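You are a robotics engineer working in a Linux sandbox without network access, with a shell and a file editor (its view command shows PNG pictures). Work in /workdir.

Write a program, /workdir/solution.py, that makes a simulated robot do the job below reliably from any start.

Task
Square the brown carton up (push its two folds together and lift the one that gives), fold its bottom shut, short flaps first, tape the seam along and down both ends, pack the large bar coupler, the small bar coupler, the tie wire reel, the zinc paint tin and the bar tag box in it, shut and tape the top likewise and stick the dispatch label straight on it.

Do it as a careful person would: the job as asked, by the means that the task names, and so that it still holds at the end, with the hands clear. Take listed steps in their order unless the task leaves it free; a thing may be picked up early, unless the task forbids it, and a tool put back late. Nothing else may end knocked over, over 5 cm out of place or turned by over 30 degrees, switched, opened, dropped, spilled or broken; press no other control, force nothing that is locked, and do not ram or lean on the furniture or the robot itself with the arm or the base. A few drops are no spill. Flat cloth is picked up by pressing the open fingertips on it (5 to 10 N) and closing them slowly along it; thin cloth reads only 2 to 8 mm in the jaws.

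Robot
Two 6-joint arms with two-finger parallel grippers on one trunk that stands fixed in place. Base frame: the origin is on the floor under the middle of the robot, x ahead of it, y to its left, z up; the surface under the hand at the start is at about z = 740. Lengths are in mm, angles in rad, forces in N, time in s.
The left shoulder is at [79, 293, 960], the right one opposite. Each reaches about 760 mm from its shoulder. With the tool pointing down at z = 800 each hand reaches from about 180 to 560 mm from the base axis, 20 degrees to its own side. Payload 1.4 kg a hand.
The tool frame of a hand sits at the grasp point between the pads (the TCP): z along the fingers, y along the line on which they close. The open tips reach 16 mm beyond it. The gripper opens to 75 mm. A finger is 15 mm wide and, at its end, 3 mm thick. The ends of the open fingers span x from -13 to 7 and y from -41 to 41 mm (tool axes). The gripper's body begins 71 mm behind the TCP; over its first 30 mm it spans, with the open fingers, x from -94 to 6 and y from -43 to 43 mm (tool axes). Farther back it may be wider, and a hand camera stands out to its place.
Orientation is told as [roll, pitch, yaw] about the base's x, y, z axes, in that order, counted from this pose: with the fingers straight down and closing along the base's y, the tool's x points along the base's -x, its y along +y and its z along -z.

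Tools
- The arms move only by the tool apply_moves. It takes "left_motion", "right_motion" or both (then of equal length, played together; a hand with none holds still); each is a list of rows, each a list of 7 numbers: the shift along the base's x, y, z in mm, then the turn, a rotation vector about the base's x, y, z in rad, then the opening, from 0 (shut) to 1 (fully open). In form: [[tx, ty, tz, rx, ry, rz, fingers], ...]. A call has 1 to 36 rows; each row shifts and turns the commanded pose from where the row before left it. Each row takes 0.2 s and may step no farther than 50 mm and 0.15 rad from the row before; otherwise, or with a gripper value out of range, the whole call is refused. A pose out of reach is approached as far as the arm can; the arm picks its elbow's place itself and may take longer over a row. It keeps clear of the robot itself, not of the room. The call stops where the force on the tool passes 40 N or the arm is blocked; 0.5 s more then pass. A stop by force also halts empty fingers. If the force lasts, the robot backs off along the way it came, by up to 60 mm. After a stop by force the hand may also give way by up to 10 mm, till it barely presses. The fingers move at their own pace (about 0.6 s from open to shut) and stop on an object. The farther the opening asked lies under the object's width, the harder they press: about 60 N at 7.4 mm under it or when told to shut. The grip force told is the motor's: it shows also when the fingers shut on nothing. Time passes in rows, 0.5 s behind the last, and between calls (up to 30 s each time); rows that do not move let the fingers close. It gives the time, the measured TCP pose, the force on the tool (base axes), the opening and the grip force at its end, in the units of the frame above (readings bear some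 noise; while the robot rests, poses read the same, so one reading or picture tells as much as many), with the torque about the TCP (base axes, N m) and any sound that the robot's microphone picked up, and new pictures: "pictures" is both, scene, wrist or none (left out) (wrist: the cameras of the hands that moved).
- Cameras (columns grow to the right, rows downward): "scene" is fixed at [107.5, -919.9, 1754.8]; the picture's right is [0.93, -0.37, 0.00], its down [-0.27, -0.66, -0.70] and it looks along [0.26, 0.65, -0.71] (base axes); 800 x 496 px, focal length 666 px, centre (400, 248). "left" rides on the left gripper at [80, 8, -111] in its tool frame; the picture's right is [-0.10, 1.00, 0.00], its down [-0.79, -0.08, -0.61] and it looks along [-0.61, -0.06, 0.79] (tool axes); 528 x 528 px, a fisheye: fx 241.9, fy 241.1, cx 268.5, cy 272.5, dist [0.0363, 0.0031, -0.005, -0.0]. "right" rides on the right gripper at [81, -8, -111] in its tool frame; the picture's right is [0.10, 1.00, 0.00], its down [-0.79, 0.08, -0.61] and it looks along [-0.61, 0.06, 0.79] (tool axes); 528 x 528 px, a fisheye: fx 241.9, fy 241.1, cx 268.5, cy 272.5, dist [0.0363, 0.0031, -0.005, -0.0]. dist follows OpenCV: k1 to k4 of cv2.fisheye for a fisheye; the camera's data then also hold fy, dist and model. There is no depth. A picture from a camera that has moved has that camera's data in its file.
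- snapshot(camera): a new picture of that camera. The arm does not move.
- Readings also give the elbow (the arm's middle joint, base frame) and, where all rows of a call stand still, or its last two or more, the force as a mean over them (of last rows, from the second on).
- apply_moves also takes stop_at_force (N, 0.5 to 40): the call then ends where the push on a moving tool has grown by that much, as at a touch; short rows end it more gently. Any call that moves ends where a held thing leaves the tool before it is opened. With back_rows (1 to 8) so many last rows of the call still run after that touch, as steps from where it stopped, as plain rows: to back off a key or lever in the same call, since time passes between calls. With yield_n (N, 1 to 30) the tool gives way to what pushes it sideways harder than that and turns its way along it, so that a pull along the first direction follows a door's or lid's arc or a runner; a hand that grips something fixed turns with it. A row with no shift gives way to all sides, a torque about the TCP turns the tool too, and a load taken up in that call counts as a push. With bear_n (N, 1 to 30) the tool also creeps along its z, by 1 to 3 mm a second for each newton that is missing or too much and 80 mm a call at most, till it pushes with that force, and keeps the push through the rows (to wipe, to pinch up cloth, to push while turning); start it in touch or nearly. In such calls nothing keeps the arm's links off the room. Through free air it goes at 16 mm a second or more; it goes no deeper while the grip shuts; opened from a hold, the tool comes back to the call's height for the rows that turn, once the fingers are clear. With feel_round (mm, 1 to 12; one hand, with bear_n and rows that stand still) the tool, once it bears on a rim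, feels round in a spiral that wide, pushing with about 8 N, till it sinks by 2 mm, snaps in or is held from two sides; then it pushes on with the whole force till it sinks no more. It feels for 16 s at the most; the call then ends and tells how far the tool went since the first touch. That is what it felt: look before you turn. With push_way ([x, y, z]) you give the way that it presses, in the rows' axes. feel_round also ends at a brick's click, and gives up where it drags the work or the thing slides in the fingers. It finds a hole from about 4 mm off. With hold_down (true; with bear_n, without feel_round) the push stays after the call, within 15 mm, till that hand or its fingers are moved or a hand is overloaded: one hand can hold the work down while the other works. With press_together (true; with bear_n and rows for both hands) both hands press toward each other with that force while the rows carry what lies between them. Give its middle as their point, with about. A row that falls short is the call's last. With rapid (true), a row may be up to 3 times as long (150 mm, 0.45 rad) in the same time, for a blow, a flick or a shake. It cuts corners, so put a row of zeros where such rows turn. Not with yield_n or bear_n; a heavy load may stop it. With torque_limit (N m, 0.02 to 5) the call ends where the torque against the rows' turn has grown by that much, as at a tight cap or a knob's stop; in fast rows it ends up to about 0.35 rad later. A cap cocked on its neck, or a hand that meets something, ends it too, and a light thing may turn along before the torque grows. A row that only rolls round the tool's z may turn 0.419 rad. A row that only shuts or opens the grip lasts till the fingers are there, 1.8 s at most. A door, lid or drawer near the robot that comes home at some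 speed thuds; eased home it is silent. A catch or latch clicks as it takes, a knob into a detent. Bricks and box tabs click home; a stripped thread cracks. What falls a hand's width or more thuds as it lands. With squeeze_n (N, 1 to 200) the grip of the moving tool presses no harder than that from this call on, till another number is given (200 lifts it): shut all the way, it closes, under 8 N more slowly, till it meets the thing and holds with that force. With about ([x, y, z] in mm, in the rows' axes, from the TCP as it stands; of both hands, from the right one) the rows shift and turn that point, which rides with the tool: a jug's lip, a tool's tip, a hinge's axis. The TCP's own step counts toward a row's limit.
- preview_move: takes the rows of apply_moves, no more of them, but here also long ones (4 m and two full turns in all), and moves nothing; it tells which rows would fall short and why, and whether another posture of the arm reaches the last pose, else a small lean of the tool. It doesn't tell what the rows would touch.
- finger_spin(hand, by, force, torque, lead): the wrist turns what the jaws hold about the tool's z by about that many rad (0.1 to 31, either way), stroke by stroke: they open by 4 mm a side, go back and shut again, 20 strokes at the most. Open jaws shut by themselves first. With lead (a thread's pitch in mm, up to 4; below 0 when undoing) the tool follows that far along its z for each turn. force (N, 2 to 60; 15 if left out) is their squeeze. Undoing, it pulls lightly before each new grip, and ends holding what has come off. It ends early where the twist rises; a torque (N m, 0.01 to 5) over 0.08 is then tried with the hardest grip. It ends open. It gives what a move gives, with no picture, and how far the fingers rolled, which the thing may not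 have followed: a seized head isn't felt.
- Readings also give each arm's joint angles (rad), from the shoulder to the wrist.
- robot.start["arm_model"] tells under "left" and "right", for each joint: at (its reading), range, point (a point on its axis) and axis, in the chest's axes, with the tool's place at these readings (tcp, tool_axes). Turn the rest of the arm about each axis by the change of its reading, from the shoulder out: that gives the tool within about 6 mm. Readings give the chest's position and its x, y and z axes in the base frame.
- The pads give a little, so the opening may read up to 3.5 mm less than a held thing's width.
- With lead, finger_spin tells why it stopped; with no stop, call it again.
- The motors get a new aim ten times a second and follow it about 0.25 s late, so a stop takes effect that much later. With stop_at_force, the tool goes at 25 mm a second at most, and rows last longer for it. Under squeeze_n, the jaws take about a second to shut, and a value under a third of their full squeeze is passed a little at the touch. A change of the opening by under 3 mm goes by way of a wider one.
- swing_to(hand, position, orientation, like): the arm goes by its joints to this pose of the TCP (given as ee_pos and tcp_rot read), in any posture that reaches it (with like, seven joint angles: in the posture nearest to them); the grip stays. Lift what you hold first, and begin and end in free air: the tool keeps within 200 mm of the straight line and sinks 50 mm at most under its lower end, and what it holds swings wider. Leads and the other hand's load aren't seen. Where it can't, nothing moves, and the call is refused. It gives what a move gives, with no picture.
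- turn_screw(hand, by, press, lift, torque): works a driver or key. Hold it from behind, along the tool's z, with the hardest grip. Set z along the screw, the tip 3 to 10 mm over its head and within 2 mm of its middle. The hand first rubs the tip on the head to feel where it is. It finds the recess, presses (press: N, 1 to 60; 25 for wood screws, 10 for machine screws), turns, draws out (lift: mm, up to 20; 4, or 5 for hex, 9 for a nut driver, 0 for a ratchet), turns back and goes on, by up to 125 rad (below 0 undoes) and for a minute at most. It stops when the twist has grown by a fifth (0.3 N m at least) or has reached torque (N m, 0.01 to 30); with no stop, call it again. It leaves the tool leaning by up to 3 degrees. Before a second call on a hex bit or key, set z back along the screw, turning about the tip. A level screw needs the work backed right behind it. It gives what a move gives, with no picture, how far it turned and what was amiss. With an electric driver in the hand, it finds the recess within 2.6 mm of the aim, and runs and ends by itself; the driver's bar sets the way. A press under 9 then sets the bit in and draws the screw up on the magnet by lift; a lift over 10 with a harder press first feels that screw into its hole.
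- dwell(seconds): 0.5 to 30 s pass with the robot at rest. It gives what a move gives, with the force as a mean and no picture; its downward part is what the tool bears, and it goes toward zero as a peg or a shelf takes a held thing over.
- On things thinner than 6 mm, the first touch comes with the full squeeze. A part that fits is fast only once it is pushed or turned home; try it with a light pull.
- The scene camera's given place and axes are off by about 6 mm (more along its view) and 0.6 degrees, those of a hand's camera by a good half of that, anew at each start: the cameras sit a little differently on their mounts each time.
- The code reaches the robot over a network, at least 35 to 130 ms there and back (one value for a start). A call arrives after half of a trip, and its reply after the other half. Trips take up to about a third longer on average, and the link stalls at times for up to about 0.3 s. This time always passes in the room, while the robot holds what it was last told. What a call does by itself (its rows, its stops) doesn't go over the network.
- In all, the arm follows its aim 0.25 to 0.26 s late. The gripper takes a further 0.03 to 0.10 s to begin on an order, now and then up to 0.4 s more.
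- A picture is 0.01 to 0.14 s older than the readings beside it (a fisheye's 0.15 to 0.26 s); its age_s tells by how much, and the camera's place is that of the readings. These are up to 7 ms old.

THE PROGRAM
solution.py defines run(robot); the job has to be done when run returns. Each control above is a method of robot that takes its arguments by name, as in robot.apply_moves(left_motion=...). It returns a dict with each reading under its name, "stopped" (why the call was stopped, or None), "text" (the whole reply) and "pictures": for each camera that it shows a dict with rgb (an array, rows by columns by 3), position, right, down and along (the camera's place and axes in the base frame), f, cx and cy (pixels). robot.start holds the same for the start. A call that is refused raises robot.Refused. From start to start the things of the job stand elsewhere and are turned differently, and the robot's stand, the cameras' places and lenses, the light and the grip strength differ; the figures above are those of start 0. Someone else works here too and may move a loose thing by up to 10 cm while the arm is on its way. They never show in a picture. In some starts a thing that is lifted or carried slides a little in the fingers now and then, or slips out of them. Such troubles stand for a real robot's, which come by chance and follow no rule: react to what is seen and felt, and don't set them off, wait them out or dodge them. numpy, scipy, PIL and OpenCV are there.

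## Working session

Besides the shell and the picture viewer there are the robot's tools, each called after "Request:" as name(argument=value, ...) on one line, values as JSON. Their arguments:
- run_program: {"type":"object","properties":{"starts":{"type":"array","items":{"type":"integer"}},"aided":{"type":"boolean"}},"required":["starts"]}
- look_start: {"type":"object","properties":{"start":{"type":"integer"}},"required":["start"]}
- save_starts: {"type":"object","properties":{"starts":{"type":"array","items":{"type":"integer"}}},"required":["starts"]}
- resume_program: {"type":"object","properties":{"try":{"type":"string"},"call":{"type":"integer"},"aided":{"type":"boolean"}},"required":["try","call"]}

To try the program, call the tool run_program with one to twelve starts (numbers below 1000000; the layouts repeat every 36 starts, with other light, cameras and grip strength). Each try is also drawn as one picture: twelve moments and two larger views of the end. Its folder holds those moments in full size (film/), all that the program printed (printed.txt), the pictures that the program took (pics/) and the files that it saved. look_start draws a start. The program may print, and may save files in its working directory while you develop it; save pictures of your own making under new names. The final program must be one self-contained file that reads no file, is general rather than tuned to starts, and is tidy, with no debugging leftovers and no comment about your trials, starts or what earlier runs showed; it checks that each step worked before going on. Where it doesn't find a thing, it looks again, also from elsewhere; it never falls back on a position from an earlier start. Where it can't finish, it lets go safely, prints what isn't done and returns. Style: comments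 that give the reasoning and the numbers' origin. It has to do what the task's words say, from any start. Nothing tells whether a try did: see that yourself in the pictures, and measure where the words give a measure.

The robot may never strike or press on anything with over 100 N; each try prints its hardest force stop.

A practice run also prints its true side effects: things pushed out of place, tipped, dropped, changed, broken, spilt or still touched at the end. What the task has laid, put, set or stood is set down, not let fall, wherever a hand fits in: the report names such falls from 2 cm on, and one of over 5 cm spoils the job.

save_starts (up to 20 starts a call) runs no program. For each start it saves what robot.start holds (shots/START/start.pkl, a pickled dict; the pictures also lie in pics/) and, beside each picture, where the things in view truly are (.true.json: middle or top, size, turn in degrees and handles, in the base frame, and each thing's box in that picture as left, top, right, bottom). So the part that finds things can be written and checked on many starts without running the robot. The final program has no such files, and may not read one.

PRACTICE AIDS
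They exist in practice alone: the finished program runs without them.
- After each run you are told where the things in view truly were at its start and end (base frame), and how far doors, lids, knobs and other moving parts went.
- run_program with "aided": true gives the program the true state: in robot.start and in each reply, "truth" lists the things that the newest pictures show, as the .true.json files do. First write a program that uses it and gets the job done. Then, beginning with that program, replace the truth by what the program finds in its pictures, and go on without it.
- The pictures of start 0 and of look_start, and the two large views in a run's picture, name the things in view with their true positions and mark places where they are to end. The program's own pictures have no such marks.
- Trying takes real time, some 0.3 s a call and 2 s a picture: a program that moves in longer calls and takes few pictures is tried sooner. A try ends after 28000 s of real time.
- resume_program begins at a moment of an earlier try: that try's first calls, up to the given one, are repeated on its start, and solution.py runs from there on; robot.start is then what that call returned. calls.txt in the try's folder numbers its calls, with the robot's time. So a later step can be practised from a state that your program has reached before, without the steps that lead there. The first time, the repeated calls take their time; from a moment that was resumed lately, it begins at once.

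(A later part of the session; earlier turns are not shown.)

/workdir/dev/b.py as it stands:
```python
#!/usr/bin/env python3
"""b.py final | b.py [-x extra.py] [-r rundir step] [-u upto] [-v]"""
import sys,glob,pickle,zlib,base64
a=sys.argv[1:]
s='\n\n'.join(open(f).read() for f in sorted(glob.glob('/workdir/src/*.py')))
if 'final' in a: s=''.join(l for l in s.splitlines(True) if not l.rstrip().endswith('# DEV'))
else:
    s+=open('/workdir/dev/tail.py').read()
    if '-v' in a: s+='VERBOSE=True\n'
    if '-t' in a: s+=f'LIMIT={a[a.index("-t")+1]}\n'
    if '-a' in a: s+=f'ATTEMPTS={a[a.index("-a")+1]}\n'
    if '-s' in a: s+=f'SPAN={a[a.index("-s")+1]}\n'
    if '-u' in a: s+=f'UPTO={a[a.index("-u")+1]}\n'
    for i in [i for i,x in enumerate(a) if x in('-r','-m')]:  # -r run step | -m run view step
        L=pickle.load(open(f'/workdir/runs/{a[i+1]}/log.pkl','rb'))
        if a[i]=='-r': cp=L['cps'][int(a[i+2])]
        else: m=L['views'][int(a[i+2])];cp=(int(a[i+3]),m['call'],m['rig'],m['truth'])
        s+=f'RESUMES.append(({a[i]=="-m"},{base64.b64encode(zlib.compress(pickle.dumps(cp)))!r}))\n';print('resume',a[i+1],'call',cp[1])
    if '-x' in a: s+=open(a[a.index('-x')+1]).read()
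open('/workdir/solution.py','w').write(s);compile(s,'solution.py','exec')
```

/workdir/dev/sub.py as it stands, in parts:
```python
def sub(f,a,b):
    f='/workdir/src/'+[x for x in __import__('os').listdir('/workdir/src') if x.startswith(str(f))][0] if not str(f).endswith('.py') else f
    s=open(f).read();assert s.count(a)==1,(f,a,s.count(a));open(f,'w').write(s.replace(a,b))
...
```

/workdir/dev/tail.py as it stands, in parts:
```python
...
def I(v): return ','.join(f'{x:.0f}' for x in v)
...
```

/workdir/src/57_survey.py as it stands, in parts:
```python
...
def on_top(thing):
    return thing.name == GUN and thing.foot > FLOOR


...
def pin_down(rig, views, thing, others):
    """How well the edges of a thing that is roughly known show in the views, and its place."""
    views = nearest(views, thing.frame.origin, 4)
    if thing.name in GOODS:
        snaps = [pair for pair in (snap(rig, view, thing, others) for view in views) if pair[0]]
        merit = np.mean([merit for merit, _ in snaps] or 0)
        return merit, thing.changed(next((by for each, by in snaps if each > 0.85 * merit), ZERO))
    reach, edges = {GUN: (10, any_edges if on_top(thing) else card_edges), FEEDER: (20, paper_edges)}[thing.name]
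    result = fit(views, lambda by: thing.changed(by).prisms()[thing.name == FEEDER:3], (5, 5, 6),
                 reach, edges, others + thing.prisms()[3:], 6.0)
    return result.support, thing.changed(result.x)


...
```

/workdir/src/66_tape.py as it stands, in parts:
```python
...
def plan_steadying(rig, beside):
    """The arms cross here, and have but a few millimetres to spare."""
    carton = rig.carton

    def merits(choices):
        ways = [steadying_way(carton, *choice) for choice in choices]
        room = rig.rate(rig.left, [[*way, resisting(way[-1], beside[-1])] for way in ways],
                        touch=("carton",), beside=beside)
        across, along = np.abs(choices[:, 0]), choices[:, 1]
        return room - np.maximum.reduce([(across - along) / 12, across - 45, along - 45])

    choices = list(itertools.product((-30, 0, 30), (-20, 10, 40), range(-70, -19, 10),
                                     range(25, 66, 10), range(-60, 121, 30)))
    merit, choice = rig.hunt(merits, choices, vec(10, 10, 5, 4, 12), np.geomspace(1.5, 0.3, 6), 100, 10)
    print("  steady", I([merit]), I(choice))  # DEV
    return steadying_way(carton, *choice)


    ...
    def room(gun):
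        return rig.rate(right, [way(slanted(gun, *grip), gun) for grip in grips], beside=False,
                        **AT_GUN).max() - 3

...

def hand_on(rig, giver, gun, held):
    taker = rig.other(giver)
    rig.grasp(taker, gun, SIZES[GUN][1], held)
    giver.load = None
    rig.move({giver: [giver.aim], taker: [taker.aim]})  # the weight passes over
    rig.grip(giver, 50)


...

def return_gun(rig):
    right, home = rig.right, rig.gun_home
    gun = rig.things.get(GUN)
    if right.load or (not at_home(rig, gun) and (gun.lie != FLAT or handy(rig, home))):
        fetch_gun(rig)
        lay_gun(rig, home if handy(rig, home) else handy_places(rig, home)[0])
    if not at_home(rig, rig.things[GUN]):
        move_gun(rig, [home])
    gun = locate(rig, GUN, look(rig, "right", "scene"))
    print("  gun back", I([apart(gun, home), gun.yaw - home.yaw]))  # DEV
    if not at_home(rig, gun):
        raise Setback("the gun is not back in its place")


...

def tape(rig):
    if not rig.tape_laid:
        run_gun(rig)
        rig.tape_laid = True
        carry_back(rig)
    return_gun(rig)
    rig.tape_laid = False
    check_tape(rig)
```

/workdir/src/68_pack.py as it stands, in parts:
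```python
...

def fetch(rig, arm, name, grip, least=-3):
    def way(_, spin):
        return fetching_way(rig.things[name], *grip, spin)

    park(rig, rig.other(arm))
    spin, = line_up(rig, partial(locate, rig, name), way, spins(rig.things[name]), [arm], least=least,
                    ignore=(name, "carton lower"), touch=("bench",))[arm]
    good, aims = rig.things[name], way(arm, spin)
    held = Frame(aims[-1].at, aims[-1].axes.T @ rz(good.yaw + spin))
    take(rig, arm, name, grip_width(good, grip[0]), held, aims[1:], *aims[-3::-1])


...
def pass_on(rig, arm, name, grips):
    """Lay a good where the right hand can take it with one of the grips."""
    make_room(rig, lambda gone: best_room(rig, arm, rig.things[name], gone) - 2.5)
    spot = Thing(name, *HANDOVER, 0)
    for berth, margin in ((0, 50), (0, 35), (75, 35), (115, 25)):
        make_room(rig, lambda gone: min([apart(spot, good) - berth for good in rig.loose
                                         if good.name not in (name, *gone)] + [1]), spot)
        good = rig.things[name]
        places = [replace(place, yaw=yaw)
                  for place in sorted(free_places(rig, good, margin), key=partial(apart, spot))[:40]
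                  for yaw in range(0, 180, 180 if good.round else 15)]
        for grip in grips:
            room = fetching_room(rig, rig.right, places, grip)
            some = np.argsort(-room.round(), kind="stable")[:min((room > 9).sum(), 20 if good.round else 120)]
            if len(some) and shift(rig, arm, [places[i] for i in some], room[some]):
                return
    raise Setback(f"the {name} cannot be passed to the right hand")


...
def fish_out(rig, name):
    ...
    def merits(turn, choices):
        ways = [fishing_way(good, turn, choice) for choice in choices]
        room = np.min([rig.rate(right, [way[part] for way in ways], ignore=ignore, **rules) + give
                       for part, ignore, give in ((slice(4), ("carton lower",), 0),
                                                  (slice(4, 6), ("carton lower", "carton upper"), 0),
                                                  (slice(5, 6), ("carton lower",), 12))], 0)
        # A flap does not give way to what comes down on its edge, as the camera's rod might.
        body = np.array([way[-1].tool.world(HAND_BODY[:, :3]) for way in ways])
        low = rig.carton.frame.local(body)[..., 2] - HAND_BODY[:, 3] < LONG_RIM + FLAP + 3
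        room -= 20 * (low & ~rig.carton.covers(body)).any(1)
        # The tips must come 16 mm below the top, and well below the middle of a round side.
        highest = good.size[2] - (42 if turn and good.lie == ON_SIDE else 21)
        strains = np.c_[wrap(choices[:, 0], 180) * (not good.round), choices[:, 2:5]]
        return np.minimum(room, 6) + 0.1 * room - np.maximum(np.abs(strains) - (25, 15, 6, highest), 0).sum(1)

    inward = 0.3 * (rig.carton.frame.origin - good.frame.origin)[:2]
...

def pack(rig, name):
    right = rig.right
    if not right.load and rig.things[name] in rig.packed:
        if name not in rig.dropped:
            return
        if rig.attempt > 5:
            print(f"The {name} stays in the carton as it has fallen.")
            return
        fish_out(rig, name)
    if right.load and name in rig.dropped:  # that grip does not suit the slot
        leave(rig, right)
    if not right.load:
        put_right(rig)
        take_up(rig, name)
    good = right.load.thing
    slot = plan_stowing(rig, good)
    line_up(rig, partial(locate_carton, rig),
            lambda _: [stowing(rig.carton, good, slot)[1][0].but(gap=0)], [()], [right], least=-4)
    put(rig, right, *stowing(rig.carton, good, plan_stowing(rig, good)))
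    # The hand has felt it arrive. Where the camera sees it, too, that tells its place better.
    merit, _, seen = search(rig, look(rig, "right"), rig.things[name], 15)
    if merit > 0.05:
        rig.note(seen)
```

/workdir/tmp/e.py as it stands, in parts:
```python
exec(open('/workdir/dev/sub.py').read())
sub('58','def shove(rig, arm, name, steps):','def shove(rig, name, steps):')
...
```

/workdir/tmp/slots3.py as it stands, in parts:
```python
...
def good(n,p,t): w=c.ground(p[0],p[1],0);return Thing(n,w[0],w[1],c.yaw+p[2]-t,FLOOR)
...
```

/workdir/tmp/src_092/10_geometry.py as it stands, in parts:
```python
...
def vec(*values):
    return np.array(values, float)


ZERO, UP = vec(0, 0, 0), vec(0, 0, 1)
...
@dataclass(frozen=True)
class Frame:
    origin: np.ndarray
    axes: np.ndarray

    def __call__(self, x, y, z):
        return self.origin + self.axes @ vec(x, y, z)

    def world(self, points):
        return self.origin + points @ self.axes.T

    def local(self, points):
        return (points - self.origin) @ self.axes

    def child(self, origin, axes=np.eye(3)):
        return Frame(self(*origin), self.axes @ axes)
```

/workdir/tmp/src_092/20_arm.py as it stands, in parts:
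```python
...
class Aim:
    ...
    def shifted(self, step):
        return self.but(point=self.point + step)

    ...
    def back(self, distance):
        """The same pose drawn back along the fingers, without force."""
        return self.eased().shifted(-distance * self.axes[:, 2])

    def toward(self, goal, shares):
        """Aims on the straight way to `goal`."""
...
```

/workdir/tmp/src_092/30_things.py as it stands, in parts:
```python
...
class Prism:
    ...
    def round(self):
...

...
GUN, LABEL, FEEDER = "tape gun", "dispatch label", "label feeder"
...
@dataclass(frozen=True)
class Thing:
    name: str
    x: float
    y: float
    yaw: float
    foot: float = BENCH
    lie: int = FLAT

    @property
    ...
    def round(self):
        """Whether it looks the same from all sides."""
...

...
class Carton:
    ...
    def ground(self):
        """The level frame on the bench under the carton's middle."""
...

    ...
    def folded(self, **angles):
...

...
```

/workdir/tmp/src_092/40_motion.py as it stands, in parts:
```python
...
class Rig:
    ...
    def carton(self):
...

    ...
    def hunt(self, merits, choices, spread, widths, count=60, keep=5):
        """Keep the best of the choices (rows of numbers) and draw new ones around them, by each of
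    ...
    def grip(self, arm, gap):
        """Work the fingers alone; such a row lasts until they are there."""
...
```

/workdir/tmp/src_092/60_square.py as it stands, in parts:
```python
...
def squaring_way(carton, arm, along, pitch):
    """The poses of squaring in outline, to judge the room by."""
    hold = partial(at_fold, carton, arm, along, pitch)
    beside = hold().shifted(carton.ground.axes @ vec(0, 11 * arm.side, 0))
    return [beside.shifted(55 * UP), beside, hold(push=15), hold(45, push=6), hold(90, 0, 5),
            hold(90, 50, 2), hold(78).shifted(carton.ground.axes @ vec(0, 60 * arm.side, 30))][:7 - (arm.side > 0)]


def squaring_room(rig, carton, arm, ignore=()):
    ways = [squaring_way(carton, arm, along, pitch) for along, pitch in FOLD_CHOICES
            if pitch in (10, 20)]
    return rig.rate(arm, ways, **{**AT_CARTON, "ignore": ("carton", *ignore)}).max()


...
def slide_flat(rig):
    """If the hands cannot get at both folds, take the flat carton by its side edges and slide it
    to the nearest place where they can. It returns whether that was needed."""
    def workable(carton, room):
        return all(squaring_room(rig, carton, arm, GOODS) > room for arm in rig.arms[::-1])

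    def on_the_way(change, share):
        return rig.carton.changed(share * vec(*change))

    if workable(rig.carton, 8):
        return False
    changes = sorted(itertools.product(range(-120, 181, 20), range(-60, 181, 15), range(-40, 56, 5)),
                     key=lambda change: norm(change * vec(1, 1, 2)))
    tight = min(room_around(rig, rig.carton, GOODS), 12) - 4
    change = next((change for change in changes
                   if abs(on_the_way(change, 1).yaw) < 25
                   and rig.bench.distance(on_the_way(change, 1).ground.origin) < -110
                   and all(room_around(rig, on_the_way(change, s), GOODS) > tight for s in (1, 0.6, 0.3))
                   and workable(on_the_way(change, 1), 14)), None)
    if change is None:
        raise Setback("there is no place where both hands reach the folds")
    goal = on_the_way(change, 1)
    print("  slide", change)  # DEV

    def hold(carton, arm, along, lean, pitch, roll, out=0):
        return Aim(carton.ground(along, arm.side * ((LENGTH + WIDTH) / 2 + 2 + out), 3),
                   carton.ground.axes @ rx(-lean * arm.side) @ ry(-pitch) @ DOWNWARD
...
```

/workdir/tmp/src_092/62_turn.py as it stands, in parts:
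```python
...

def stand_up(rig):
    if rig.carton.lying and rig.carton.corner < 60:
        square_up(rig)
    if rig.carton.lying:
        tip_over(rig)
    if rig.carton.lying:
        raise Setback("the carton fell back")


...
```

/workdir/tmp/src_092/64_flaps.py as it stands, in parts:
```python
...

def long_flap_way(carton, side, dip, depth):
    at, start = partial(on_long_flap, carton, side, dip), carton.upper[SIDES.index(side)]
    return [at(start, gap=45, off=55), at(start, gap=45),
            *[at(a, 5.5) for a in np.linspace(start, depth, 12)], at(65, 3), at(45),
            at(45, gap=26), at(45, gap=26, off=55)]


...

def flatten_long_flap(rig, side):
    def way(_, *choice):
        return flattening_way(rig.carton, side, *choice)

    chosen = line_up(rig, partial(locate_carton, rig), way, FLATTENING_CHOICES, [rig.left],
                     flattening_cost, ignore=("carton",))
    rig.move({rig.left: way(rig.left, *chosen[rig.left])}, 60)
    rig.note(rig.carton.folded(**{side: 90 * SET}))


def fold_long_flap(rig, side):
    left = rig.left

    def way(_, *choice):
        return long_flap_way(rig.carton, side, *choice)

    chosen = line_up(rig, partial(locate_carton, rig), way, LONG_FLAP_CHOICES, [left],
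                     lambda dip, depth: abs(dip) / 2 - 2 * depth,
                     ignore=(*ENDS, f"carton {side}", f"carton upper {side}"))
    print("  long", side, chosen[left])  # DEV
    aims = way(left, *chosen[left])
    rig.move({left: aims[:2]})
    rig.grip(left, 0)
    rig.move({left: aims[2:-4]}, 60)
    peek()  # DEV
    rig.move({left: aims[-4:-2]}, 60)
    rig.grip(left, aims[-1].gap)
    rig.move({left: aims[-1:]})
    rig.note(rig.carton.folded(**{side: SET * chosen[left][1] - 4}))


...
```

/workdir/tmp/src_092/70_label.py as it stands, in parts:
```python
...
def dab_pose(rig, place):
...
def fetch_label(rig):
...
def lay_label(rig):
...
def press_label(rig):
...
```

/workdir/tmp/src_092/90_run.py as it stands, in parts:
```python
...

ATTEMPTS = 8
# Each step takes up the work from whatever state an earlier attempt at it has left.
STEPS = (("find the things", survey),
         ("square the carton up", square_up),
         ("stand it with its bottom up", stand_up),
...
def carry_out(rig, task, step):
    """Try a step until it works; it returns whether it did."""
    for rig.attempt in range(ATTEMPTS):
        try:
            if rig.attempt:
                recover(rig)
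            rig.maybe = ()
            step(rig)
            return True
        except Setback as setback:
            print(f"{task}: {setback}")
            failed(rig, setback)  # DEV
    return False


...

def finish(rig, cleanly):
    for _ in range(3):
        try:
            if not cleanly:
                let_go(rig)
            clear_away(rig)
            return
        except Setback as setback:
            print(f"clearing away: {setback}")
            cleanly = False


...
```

```bash
cd /workdir; cat src/70_label.py; python3 dev/b.py final; awk 'length>108{print FILENAME": "FNR": "length}' solution.py; awk 'length>100' solution.py | wc -l; cat > dev/unused.py <<'E'
import ast,re,collections
s=open('/workdir/solution.py').read();t=ast.parse(s)
used=collections.Counter()
for n in ast.walk(t):
    if isinstance(n,ast.Name) and isinstance(n.ctx,ast.Load): used[n.id]+=1
    if isinstance(n,ast.Attribute) and isinstance(n.ctx,ast.Load): used[n.attr]+=1
    if isinstance(n,ast.Constant) and isinstance(n.value,str): used[n.value]+=1
for n in ast.walk(t):
    if isinstance(n,(ast.FunctionDef,ast.ClassDef)) and not used[n.name] and not n.name.startswith('__'): print('def',n.name,n.lineno)
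    if isinstance(n,ast.Name) and isinstance(n.ctx,ast.Store) and not used[n.id] and n.id!='_': print('name',n.id,n.lineno)
    if isinstance(n,ast.Attribute) and isinstance(n.ctx,ast.Store) and not used[n.attr]: print('attr',n.attr,n.lineno)
    if isinstance(n,ast.alias) and not used[n.asname or n.name]: print('import',n.name)
    if isinstance(n,ast.FunctionDef):
        loads={m.id for m in ast.walk(n) if isinstance(m,ast.Name) and isinstance(m.ctx,ast.Load)}
        for a in n.args.args+n.args.kwonlyargs:
            if a.arg not in loads and a.arg not in('self','_'): print('arg',n.name,a.arg)
        for m in ast.walk(n):
            if isinstance(m,ast.Name) and isinstance(m.ctx,ast.Store) and m.id not in loads and m.id!='_': print('local',n.name,m.id)
import builtins
defd={n.name for n in ast.walk(t) if isinstance(n,(ast.FunctionDef,ast.ClassDef))}|{n.id for n in ast.walk(t) if isinstance(n,ast.Name) and isinstance(n.ctx,ast.Store)}|{n.arg for n in ast.walk(t) if isinstance(n,ast.arg)}|{n.asname or n.name for n in ast.walk(t) if isinstance(n,ast.alias)}|{n.name for n in ast.walk(t) if isinstance(n,ast.ExceptHandler)}|set(dir(builtins))
print('undefined',{n.id for n in ast.walk(t) if isinstance(n,ast.Name)}-defd)
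E
python3 dev/unused.py; grep -n "print(" solution.py
```

```text
# ---------------------------------------------------------------------------------------------
# Labelling
# ---------------------------------------------------------------------------------------------

LABEL_LENGTH = SIZES[LABEL][0]
PINCH = 17.0  # so much of the label's free end the fingers take
LABEL_ASIDE = 42.0  # from the seam to the label's middle: on one flap, as the board shows it


def strips(frame, bends=(0, 0)):
    """The label as three flat strips. Its frame is where it is pinched, with x along it away from
    the hand and z out of its printed face."""
    parts, hinge = [], frame.child((-PINCH, 0, 0))
    for bend in (0, *bends):
        middle = hinge.child(ZERO, ry(bend)).child((LABEL_LENGTH / 6, 0, 0))
        parts.append(block(LABEL, middle, SIZES[LABEL] / vec(3, 1, 1)))
        hinge = middle.child((LABEL_LENGTH / 6, 0, 0))
    return parts


def fit_label(views, frame, droop=0.0):
    """The label's frame as the views show it, shifted and turned within its own plane; None if
    they do not show it. `droop` is the likely bend between its strips."""
    def moved(x):
        return frame.child((x[0], x[1], 0), rz(x[2]))
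    result = fit(views, lambda x: strips(moved(x), x[3:] + (droop, droop / 4)),
                 (5, 5, 5, droop / 2 + 0.01, droop / 3 + 0.01), 12, paper_edges, spacing=4.0)
    print("  label", result.x, f"{result.support:.2f}", result.count, I(moved(result.x)(40, 0, 0)), I([math.degrees(math.atan2(*moved(result.x).axes[1::-1, 1]))]), {k: TRUTH.get(LABEL, {}).get(k) for k in ("centre", "yaw", "tilt", "foot_top_z")})  # DEV
    return moved(result.x) if result.support > 0.6 else None


def at_label(frame, held, gap=0.0):
    return Aim(frame.origin, frame.axes @ held.axes.T, gap, at=held.origin)


def drawing_way(feeder, skew, dip):
    """From where the camera sees the label, to its free end, and away with it."""
    frame = feeder.frame.child((LABEL_LEAD + LABEL_LENGTH / 2 - PINCH, 0, SIZES[FEEDER][2] / 2), rz(180))

    def at(back, up, steep, gap):
        return Aim(frame(-back, 0, up), frame.axes @ pointing(skew, steep, -90), gap)
    return [at(35, 60, 35, 24), at(28, 2, dip, 24), at(0, 0, dip, 24), at(25, 10, dip, 0),
            at(45, 85, 25, 0)]


DRAWING_CHOICES = list(itertools.product((-15, -10, -5, 0, 10), (8, 14, 20, 26)))


def label_place(carton, side):
    """The frame of the label when it lies as it should, with its pinched end to the left."""
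    return carton.frame.child((side * LABEL_ASIDE, LABEL_LENGTH / 2 - PINCH, LONG_RIM + CARD / 2), rz(-90))


def laying_way(carton, held, side, slope):
    """The hanging end touches down at its place. The hand then swings down around that end, so
    that the label unrolls on the card, and at last draws its sticky lower finger out."""
    place, free = label_place(carton, side), LABEL_LENGTH - PINCH

    def at(angle, back=0, up=0, gap=0):
        arc = (free - (free - 2) * cos(angle) - back, 0, (free - 2) * sin(angle) + up)
        return at_label(place.child(arc, ry(slope)), held, gap)
    hanging, low = slope + 14, slope / 4.5
    return [at(hanging, up=45), at(hanging, up=14), *map(at, np.linspace(hanging, low, 7)),
            at(low, up=4, gap=12), at(low, 40, 4, 12), at(low, 60, 50, 12)]


LAYING_CHOICES = list(itertools.product((-1, 1), (32, 36, 40, 45)))


def laying_cost(side, slope):
    return side + slope


def dab(frame, along, across, heading, dip, roll):
    """The shut fingertips press a spot of the label on."""
    aim = Aim(frame(along - PINCH, across, 1), pointing(heading, dip, roll))
    return [aim.shifted(14 * UP), aim, aim.but(force=-7 * UP)]


def dab_pose(rig, place):
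    return rig.best(rig.right, lambda *pose: dab(place, 95, 0, *pose) + dab(place, 10, 0, *pose),
                    itertools.product(range(30, 91, 15), (50, 60, 70), range(-90, 91, 30)),
                    lambda heading, dip, roll: (abs(roll) / 3 - dip) / 5, least=-8,
                    touch=("carton",), beside=False)


def fetch_label(rig):
    left = rig.left

    def way(_, *choice):
        return drawing_way(rig.things[FEEDER], *choice)

    skew, dip = line_up(rig, partial(locate, rig, FEEDER), way, DRAWING_CHOICES, [left],
                        lambda skew, dip: abs(skew) / 3 + dip / 4, touch=(FEEDER,))[left]
    print("  pinch", skew, dip, rig.things[FEEDER], TRUTH.get(FEEDER))  # DEV
    aims = way(left, skew, dip)
    rig.move({left: aims[1:2]})
    rig.settle(left)
    rig.move({left: aims[2:3]}, 35)
    rig.grip(left, 0)
    peek("left")  # DEV
    held = Frame(TIP, pointing(skew, 0, -90).T)
    left.load = Load(Thing(LABEL, 0, 0, 0), held,
                     np.vstack([strip.balls() for strip in strips(held, (18, 4))]), 0, ZERO)
    rig.move({left: aims[3:]}, 45)


def lay_label(rig):
    left, right = rig.arms
    if rig.label:
        return
    if not left.load:
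        fetch_label(rig)

    def way(_, *choice):
        return laying_way(rig.carton, left.load.frame, *choice)

    side, slope = line_up(rig, partial(locate_carton, rig), way,
                          LAYING_CHOICES, [left], laying_cost, touch=("carton", *GOODS))[left]
    print("  lay", side, slope)  # DEV
    hanging = left.tool.child(left.load.frame.origin, left.load.frame.axes)
    for droop in (17, 17, 10, 25, 17):
        views = look_afresh(rig, hanging(40, 0, -10), hanging.axes[:, 2], right)
        seen = fit_label([view.place(rig, loads_hide=False) for view in views], hanging, droop)
        if seen:
            break
    else:
        locate(rig, FEEDER, views)  # there is one label: open the fingers only if it is still there
        left.load = None
        raise Setback("the label is not in the fingers")
    left.load = replace(left.load, frame=Frame(left.tool.local(seen.origin), left.tool.axes.T @ seen.axes))
    aims, place = way(left, side, slope), label_place(rig.carton, side)
    pose = dab_pose(rig, place)
    rig.travel({right: dab(place, 150, 0, *pose)[0].shifted(25 * UP)})
    rig.move({left: aims[:2]})
    rig.settle(left)
    rig.move({left: aims[2:-3]}, 35)
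    peek("right", "scene")  # DEV
    print("   ", TRUTH.get(LABEL))  # DEV
    first, second = dab(place, 95, 0, *pose), dab(place, 60, 0, *pose)
    rig.move({right: first + first[::-1] + second}, 60)
    rig.grip(left, aims[-1].gap)
    left.load, rig.label = None, place
    rig.move({left: aims[-3:]}, 35)
    rig.move({right: second[::-1]})
    peek("left", "scene")  # DEV
    print("   ", TRUTH.get(LABEL))  # DEV


def press_label(rig):
    right, place = rig.right, rig.label
    pose = dab_pose(rig, place)
    dabs = [dab(place, along, across, *pose)
            for across in (0, -27, 27) for along in (30, 10, 57, 84, 104)]
    park(rig, rig.left)
    rig.travel({right: dabs[0][0]})
    rig.move({right: [aim for each in dabs for aim in each + each[::-1]]}, 60)
    rig.move({right: [right.aim.shifted(40 * UP)]})
    seen = fit_label(look_afresh(rig, place(40, 0, 0), UP, right), place)
    if seen is None or norm(turn_between(place.axes, seen.axes)) > math.radians(5):
        raise Setback("the label does not lie straight")
solution.py: 1592: 113
solution.py: 1892: 115
solution.py: 2941: 110
solution.py: 2989: 110
63
local plan_steadying merit
def run 3290
local play row
local play row
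undefined set()
3014:            print(f"The {name} stays in the carton as it has fallen.")
3264:            print(f"{task}: {setback}")
3286:            print(f"clearing away: {setback}")
3295:    print("Not done: " + "; ".join(task for task, _ in left_over) if left_over else "All done.")
```

```bash
cd /workdir; cp -r src tmp/src_093a; cat dev/sub.py; python3 - <<'E'
import ast
t=ast.parse(open('/workdir/solution.py').read())
for n in ast.walk(t):
    if isinstance(n,(ast.FunctionDef,ast.ClassDef)) and not ast.get_docstring(n) and n.col_offset<=4 and n.end_lineno-n.lineno>=3: print(n.name,n.col_offset,n.end_lineno-n.lineno,end='; ')
E
```

```text
def sub(f,a,b):
    f='/workdir/src/'+[x for x in __import__('os').listdir('/workdir/src') if x.startswith(str(f))][0] if not str(f).endswith('.py') else f
    s=open(f).read();assert s.count(a)==1,(f,a,s.count(a));open(f,'w').write(s.replace(a,b))
def cut(f,a,b,new):
    f='/workdir/src/'+[x for x in __import__('os').listdir('/workdir/src') if x.startswith(str(f))][0] if not str(f).endswith('.py') else f
    s=open(f).read();assert s.count(a)==1,(f,a,s.count(a));i=s.index(a);j=s.index(b,i) if b else len(s);open(f,'w').write(s[:i]+new+s[j:])
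Frame 0 14; Thing 0 47; Fit 0 4; squaring_room 0 3; stand_up 0 6; long_flap_way 0 4; flatten_long_flap 0 7; fold_long_flap 0 16; hand_on 0 5; return_gun 0 10; tape 0 7; fetch 0 9; pack 0 22; dab_pose 0 4; fetch_label 0 16; lay_label 0 34; press_label 0 11; finish 0 9; run 0 5; __init__ 4 16; __init__ 4 12; solve 4 4; true_joints 4 4; prisms 4 13; frame 4 5; prisms 4 8; __init__ 4 19; note 4 6; halted 4 4; follow 4 10; __init__ 4 14; project 4 9; colours 4 4; covers 4 4; __init__ 4 3; moved 4 4; residuals 4 11; __init__ 4 9; shadow 4 6; merits 4 3; way 4 6; possible 4 7; hold 4 3; room 4 3; at 4 3; merits 4 5; way 4 3; rooms 4 11; merits 4 3; merits 4 13; 
```

```bash
cd /workdir; python3 - <<'E'
exec(open('/workdir/dev/sub.py').read())
def doc(f,head,text,ind=4): sub(f,head+'\n',head+'\n'+' '*ind+'"""'+text+'"""\n')
doc(10,'class Frame:','A place and three axes (as columns). Called with x, y and z, it gives that point.')
doc(30,'class Thing:','A good, the gun or the feeder: where its middle is, and the height on which it rests.')
doc(60,'def squaring_room(rig, carton, arm, ignore=()):','The room that a hand has for squaring the carton where it lies.')
doc(62,'def stand_up(rig):','A quarter turn brings the mouth that is to be the bottom up, where it can be folded.')
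doc(64,'def long_flap_way(carton, side, dip, depth):','Come over the flap from its end, bend it in to `depth`, and let go of it where it rests.')
sub(64,'def flatten_long_flap(rig, side):\n','def flatten_long_flap(rig, side):\n    """Press a long flap flat once, so that it springs back less far."""\n')
sub(64,'def fold_long_flap(rig, side):\n','def fold_long_flap(rig, side):\n    """Break a long flap\'s crease. It is pinched, as a push would move the light carton instead."""\n')
doc(66,'def hand_on(rig, giver, gun, held):','The other hand shuts on the gun before this one opens.')
doc(66,'def return_gun(rig):','Lay the gun where it belongs, from the hand or from wherever it lies, and see that it is.')
doc(66,'def tape(rig):','Shut the long flaps of the upper mouth, tape them, and put the gun back.')
doc(68,'def fetch(rig, arm, name, grip, least=-3):','Pick a good up from the bench with the grip (turn, pitch), after a last look at it.')
doc(68,'def pack(rig, name):','Set a good down in its slot in the carton.')
doc(70,'def dab_pose(rig, place):','The steepest pose of the right hand with which it reaches both ends of the label.')
doc(70,'def fetch_label(rig):','Pinch the end of the label that stands free of the feeder, and draw it off its liner.')
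doc(70,'def lay_label(rig):','The right hand looks how the label hangs in the left. When that has laid it down, the right\n    hand holds it there, or it would stick to the finger and leave with it.')
doc(70,'def press_label(rig):','Press the label on all over, from its middle line outward, and see that it lies straight.')
doc(90,'def finish(rig, cleanly):','Leave the work with empty hands, whether it is done or not.')
sub(57,'''    reach, edges = {GUN: (10, any_edges if on_top(thing) else card_edges), FEEDER: (20, paper_edges)}[thing.name]
''','''    # The gun's roll is as warm in colour as card, so on the carton any step must do as its edge.
    reach, edges = {GUN: (10, any_edges if on_top(thing) else card_edges),
                    FEEDER: (20, paper_edges)}[thing.name]
''')
sub(60,'''    return [beside.shifted(55 * UP), beside, hold(push=15), hold(45, push=6), hold(90, 0, 5),
            hold(90, 50, 2), hold(78).shifted(carton.ground.axes @ vec(0, 60 * arm.side, 30))][:7 - (arm.side > 0)]
''','''    way = [beside.shifted(55 * UP), beside, hold(push=15), hold(45, push=6), hold(90, 0, 5),
           hold(90, 50, 2)]
    return way if arm.side > 0 else way + [hold(78).shifted(carton.ground.axes @ vec(0, -60, 30))]
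''')
sub(60,'    def workable(carton, room):','    def in_reach(carton, room):')
sub(60,'    if workable(rig.carton, 8):','    if in_reach(rig.carton, 8):')
sub(60,'and workable(on_the_way(change, 1), 14))','and in_reach(on_the_way(change, 1), 14))')
sub(66,'    merit, choice = rig.hunt(merits, choices, vec(10, 10, 5','    _, choice = rig.hunt(merits, choices, vec(10, 10, 5')
sub(66,'I([merit]), I(choice))  # DEV','I([_]), I(choice))  # DEV')
sub(68,'''            some = np.argsort(-room.round(), kind="stable")[:min((room > 9).sum(), 20 if good.round else 120)]
''','''            count = min((room > 9).sum(), 20 if good.round else 120)
            some = np.argsort(-room.round(), kind="stable")[:count]
''')
sub(68,'''        return np.minimum(room, 6) + 0.1 * room - np.maximum(np.abs(strains) - (25, 15, 6, highest), 0).sum(1)
''','''        excess = np.maximum(np.abs(strains) - (25, 15, 6, highest), 0).sum(1)
        return np.minimum(room, 6) + 0.1 * room - excess
''')
sub(90,'ATTEMPTS = 8\n','''ATTEMPTS = 8
# A fit or a plan that is left without any data ends in one of the latter two.
MISHAPS = Setback, ValueError, LookupError
''')
sub(90,'''        except Setback as setback:
            print(f"{task}: {setback}")''','''        except MISHAPS as setback:
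            print(f"{task}: {setback}")''')
sub(90,'''        except Setback as setback:
            print(f"clearing''','''        except MISHAPS as setback:
            print(f"clearing''')
E
cat dev/tail.py; cat > dev/x_gun.py <<'E'
_cb=carry_back;DONE=[]
def carry_back(rig):
    k=int(abs(rig.robot.start['left_ee_pos'][0])*10+abs(rig.robot.start['right_ee_pos'][1])*10)
    if k%2 or not rig.packed or DONE: return _cb(rig)
    DONE.append(1);mv=rig.move;n=k//2%3
    def move(ways,speed):
        del rig.move
        w=ways[rig.right];w=w[:2]+w[1].toward(w[2],[(0.2,0.55,0.9)[n]]);print('HOOK drop gun',n)
        mv({rig.right:w},speed);rig.grip(rig.right,40);rig.grip(rig.right,0)
    rig.move=move
    try: _cb(rig)
    finally: rig.__dict__.pop('move',None)
E
python3 dev/b.py -t 4500 -x dev/x_gun.py
```

```text
# ---- development harness (never part of the final file) ----
import io, os, pickle, sys, time, traceback, base64, zlib
np.set_printoptions(precision=1, suppress=True, linewidth=220)
def I(v): return ','.join(f'{x:.0f}' for x in v)
class _P(pickle.Pickler):
    def persistent_id(s,o):
        if isinstance(o,Tap): return '@robot'
        if isinstance(o,type) and globals().get(o.__name__) is o and o.__module__==Rig.__module__: return o.__name__
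def _dumps(o):
    f=io.BytesIO();_P(f).dump(o);return f.getvalue()
def _loads(b,robot=None):
    u=pickle.Unpickler(io.BytesIO(b));u.persistent_load=lambda k:robot if k=='@robot' else globals()[k];return u.load()
TRUTH={};T0=time.time();LIMIT=900
class Tap:
    def __init__(s,robot,n=0):
        s._r=robot;s.start=robot.start;s.Refused=robot.Refused;s.n=n;s.log=[];s.last=robot.start;s.pics=0;s.note(robot.start)
    def note(s,o):
        for t in o.get('truth') or []: TRUTH[t['name'].replace('brown carton ','')]=dict(t,call=s.n)
        if 'left_ee_pos' in o: s.last=o
        odd={x:y for x,y in o.items() if x not in('stopped','text','time_s','truth','pictures','chest position','chest axes','arm_model','taken','stops so far') and not x.startswith(('left_','right_')) and 'joints allow' not in x}
        if odd or o.get('stopped'): print('   **',s.n,o.get('stopped') or '',str(odd)[:260])
    def __getattr__(s,k):
        def f(**a):
            if time.time()-T0>LIMIT: raise RuntimeError('watchdog')
            o=getattr(s._r,k)(**a);s.n+=1;s.pics+=len(o.get('pictures') or ());s.note(o);return o
        return f
VERBOSE=False;VIEWS=[];FRIC=[];RESUMES=[];HOOK=None;UPTO=SPAN=99;RIG=None
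_play=Rig.play
def _play2(s,tracks,**k):
    before={a:a.sent for a in tracks}
    _play(s,tracks,**k)
    for a,(q,e,g) in tracks.items(): FRIC.append((a.name,s.robot.n,np.vstack([before[a],a.commands(q,e)+a.trim])[-12:],a.read,e[-1]))
Rig.play=_play2
def tell(rig,*arms,tag=''):
    for a in arms or rig.arms: print(f' {rig.robot.n} {tag} {a.name[0]} at',I(a.tool(*a.aim.at)),'lag',I(a.lag),I(np.degrees(turn_between(a.aim.axes,a.tool.axes))),'F',I(rig.robot.last[a.name+'_wrist_force']),f'gap {a.gap:.1f}')
_move=Rig.move
def _move2(s,ways,*a,**k):
    _move(s,ways,*a,**k)
    if VERBOSE: tell(s,*ways,tag=sys._getframe(1).f_code.co_name)
Rig.move=_move2
_vi=View.__init__
def _vi2(s,rig,camera,picture):
    _vi(s,rig,camera,picture)
    VIEWS.append(dict(camera=camera,call=rig.robot.n,pos=np.array(picture['position']),sum=int(s.rgb[::7,::7].sum()),rig=_dumps(rig),truth=dict(TRUTH)))
View.__init__=_vi2
def hinges():
    return ' '.join(f"{''.join(w[0] for w in n.split())}={t['now']:.0f}{'' if t['call']>=RIG.robot.n-3 else '?'}" for n,t in sorted(TRUTH.items(),key=lambda a:a[0].split()[::-1]) if 'now' in t)
def true_carton():
    c=TRUTH.get('brown carton')
    if not c: return None
    d=rz(c['yaw']+90)[:,0];d*=np.sign(d@(vec(*c['centre'])-RIG.carton.frame.origin));return I([*(vec(*c['centre'])-86.7*d)[:2],wrap(c['yaw']+90,180),c['tilt']])
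def peek(*cams):
    look(RIG,*(cams or['scene']));c=TRUTH.get('brown carton',{});print('      truth',true_carton(),hinges())
def failed(rig,e):
    print('SETBACK',rig.robot.n,e,[f'{x.name}:{x.lineno}' for x in traceback.extract_tb(e.__traceback__)[1:]]);tell(rig);peek('left','right','scene');sys.stdout.flush()
def run(robot):
    global RIG,UPTO
    so=sys.stdout;sys.stdout=f=open('out.txt','w');cps={};t0=time.time()
    try:
        broken=False
        if RESUMES and robot.start.get('time_s',1)>0:
            now=robot.start if 'left_ee_pos' in robot.start else robot.dwell(seconds=.5);fresh=Rig(Tap(type('S',(),dict(start=now,Refused=Exception))))
            broken,(first,n,blob,tr)=min([(b,pickle.loads(zlib.decompress(base64.b64decode(r)))) for b,r in RESUMES],key=lambda c:sum(norm(a.read-b.read) for a,b in zip(_loads(c[1][2]).arms,fresh.arms)))
            UPTO=min(UPTO,first+SPAN);TRUTH.update(tr);tap=Tap(robot,n);rig=_loads(blob,tap)
            for k,v in fresh.__dict__.items(): rig.__dict__.setdefault(k,v)
            tap.n+='left_ee_pos' not in robot.start
        else: first=0;tap=Tap(robot);rig=Rig(tap)
        RIG=rig
        for i in range(first,min(UPTO,len(STEPS))+1):
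            cps[i]=(i,tap.n,_dumps(rig),dict(TRUTH))
            print(f'== {i}',STEPS[i][0] if i<len(STEPS) else 'END','call',tap.n,'t',tap.last.get('time_s'),'pics',tap.pics,'cpu %.0f wall %.0f'%(time.process_time(),time.time()-t0));f.flush()
            if HOOK: HOOK(rig,i)
            if broken and i==first: recover(rig)
            if i<min(UPTO,len(STEPS)) and not carry_out(rig,*STEPS[i]): print('GAVE UP',STEPS[i][0]);finish(rig,False);break
            if i==len(STEPS): finish(rig,True);print('ALL DONE')
    except Setback as e:
        print('SETBACK',e,[f'{x.name}:{x.lineno}' for x in traceback.extract_tb(e.__traceback__)[1:]]);tell(rig);peek('left','right','scene')
    except Exception: traceback.print_exc(file=f)
    finally:
        pickle.dump(dict(cps=cps,views=VIEWS,fric=FRIC,truth=TRUTH),open('log.pkl','wb'));f.close();sys.stdout=so
def _ss(s,d):
    if 'name' in d: d=dict(d);d['thing']=Thing(d.pop('name'),0,0,0)
    s.__dict__.update(d)
Load.__setstate__=_ss
```

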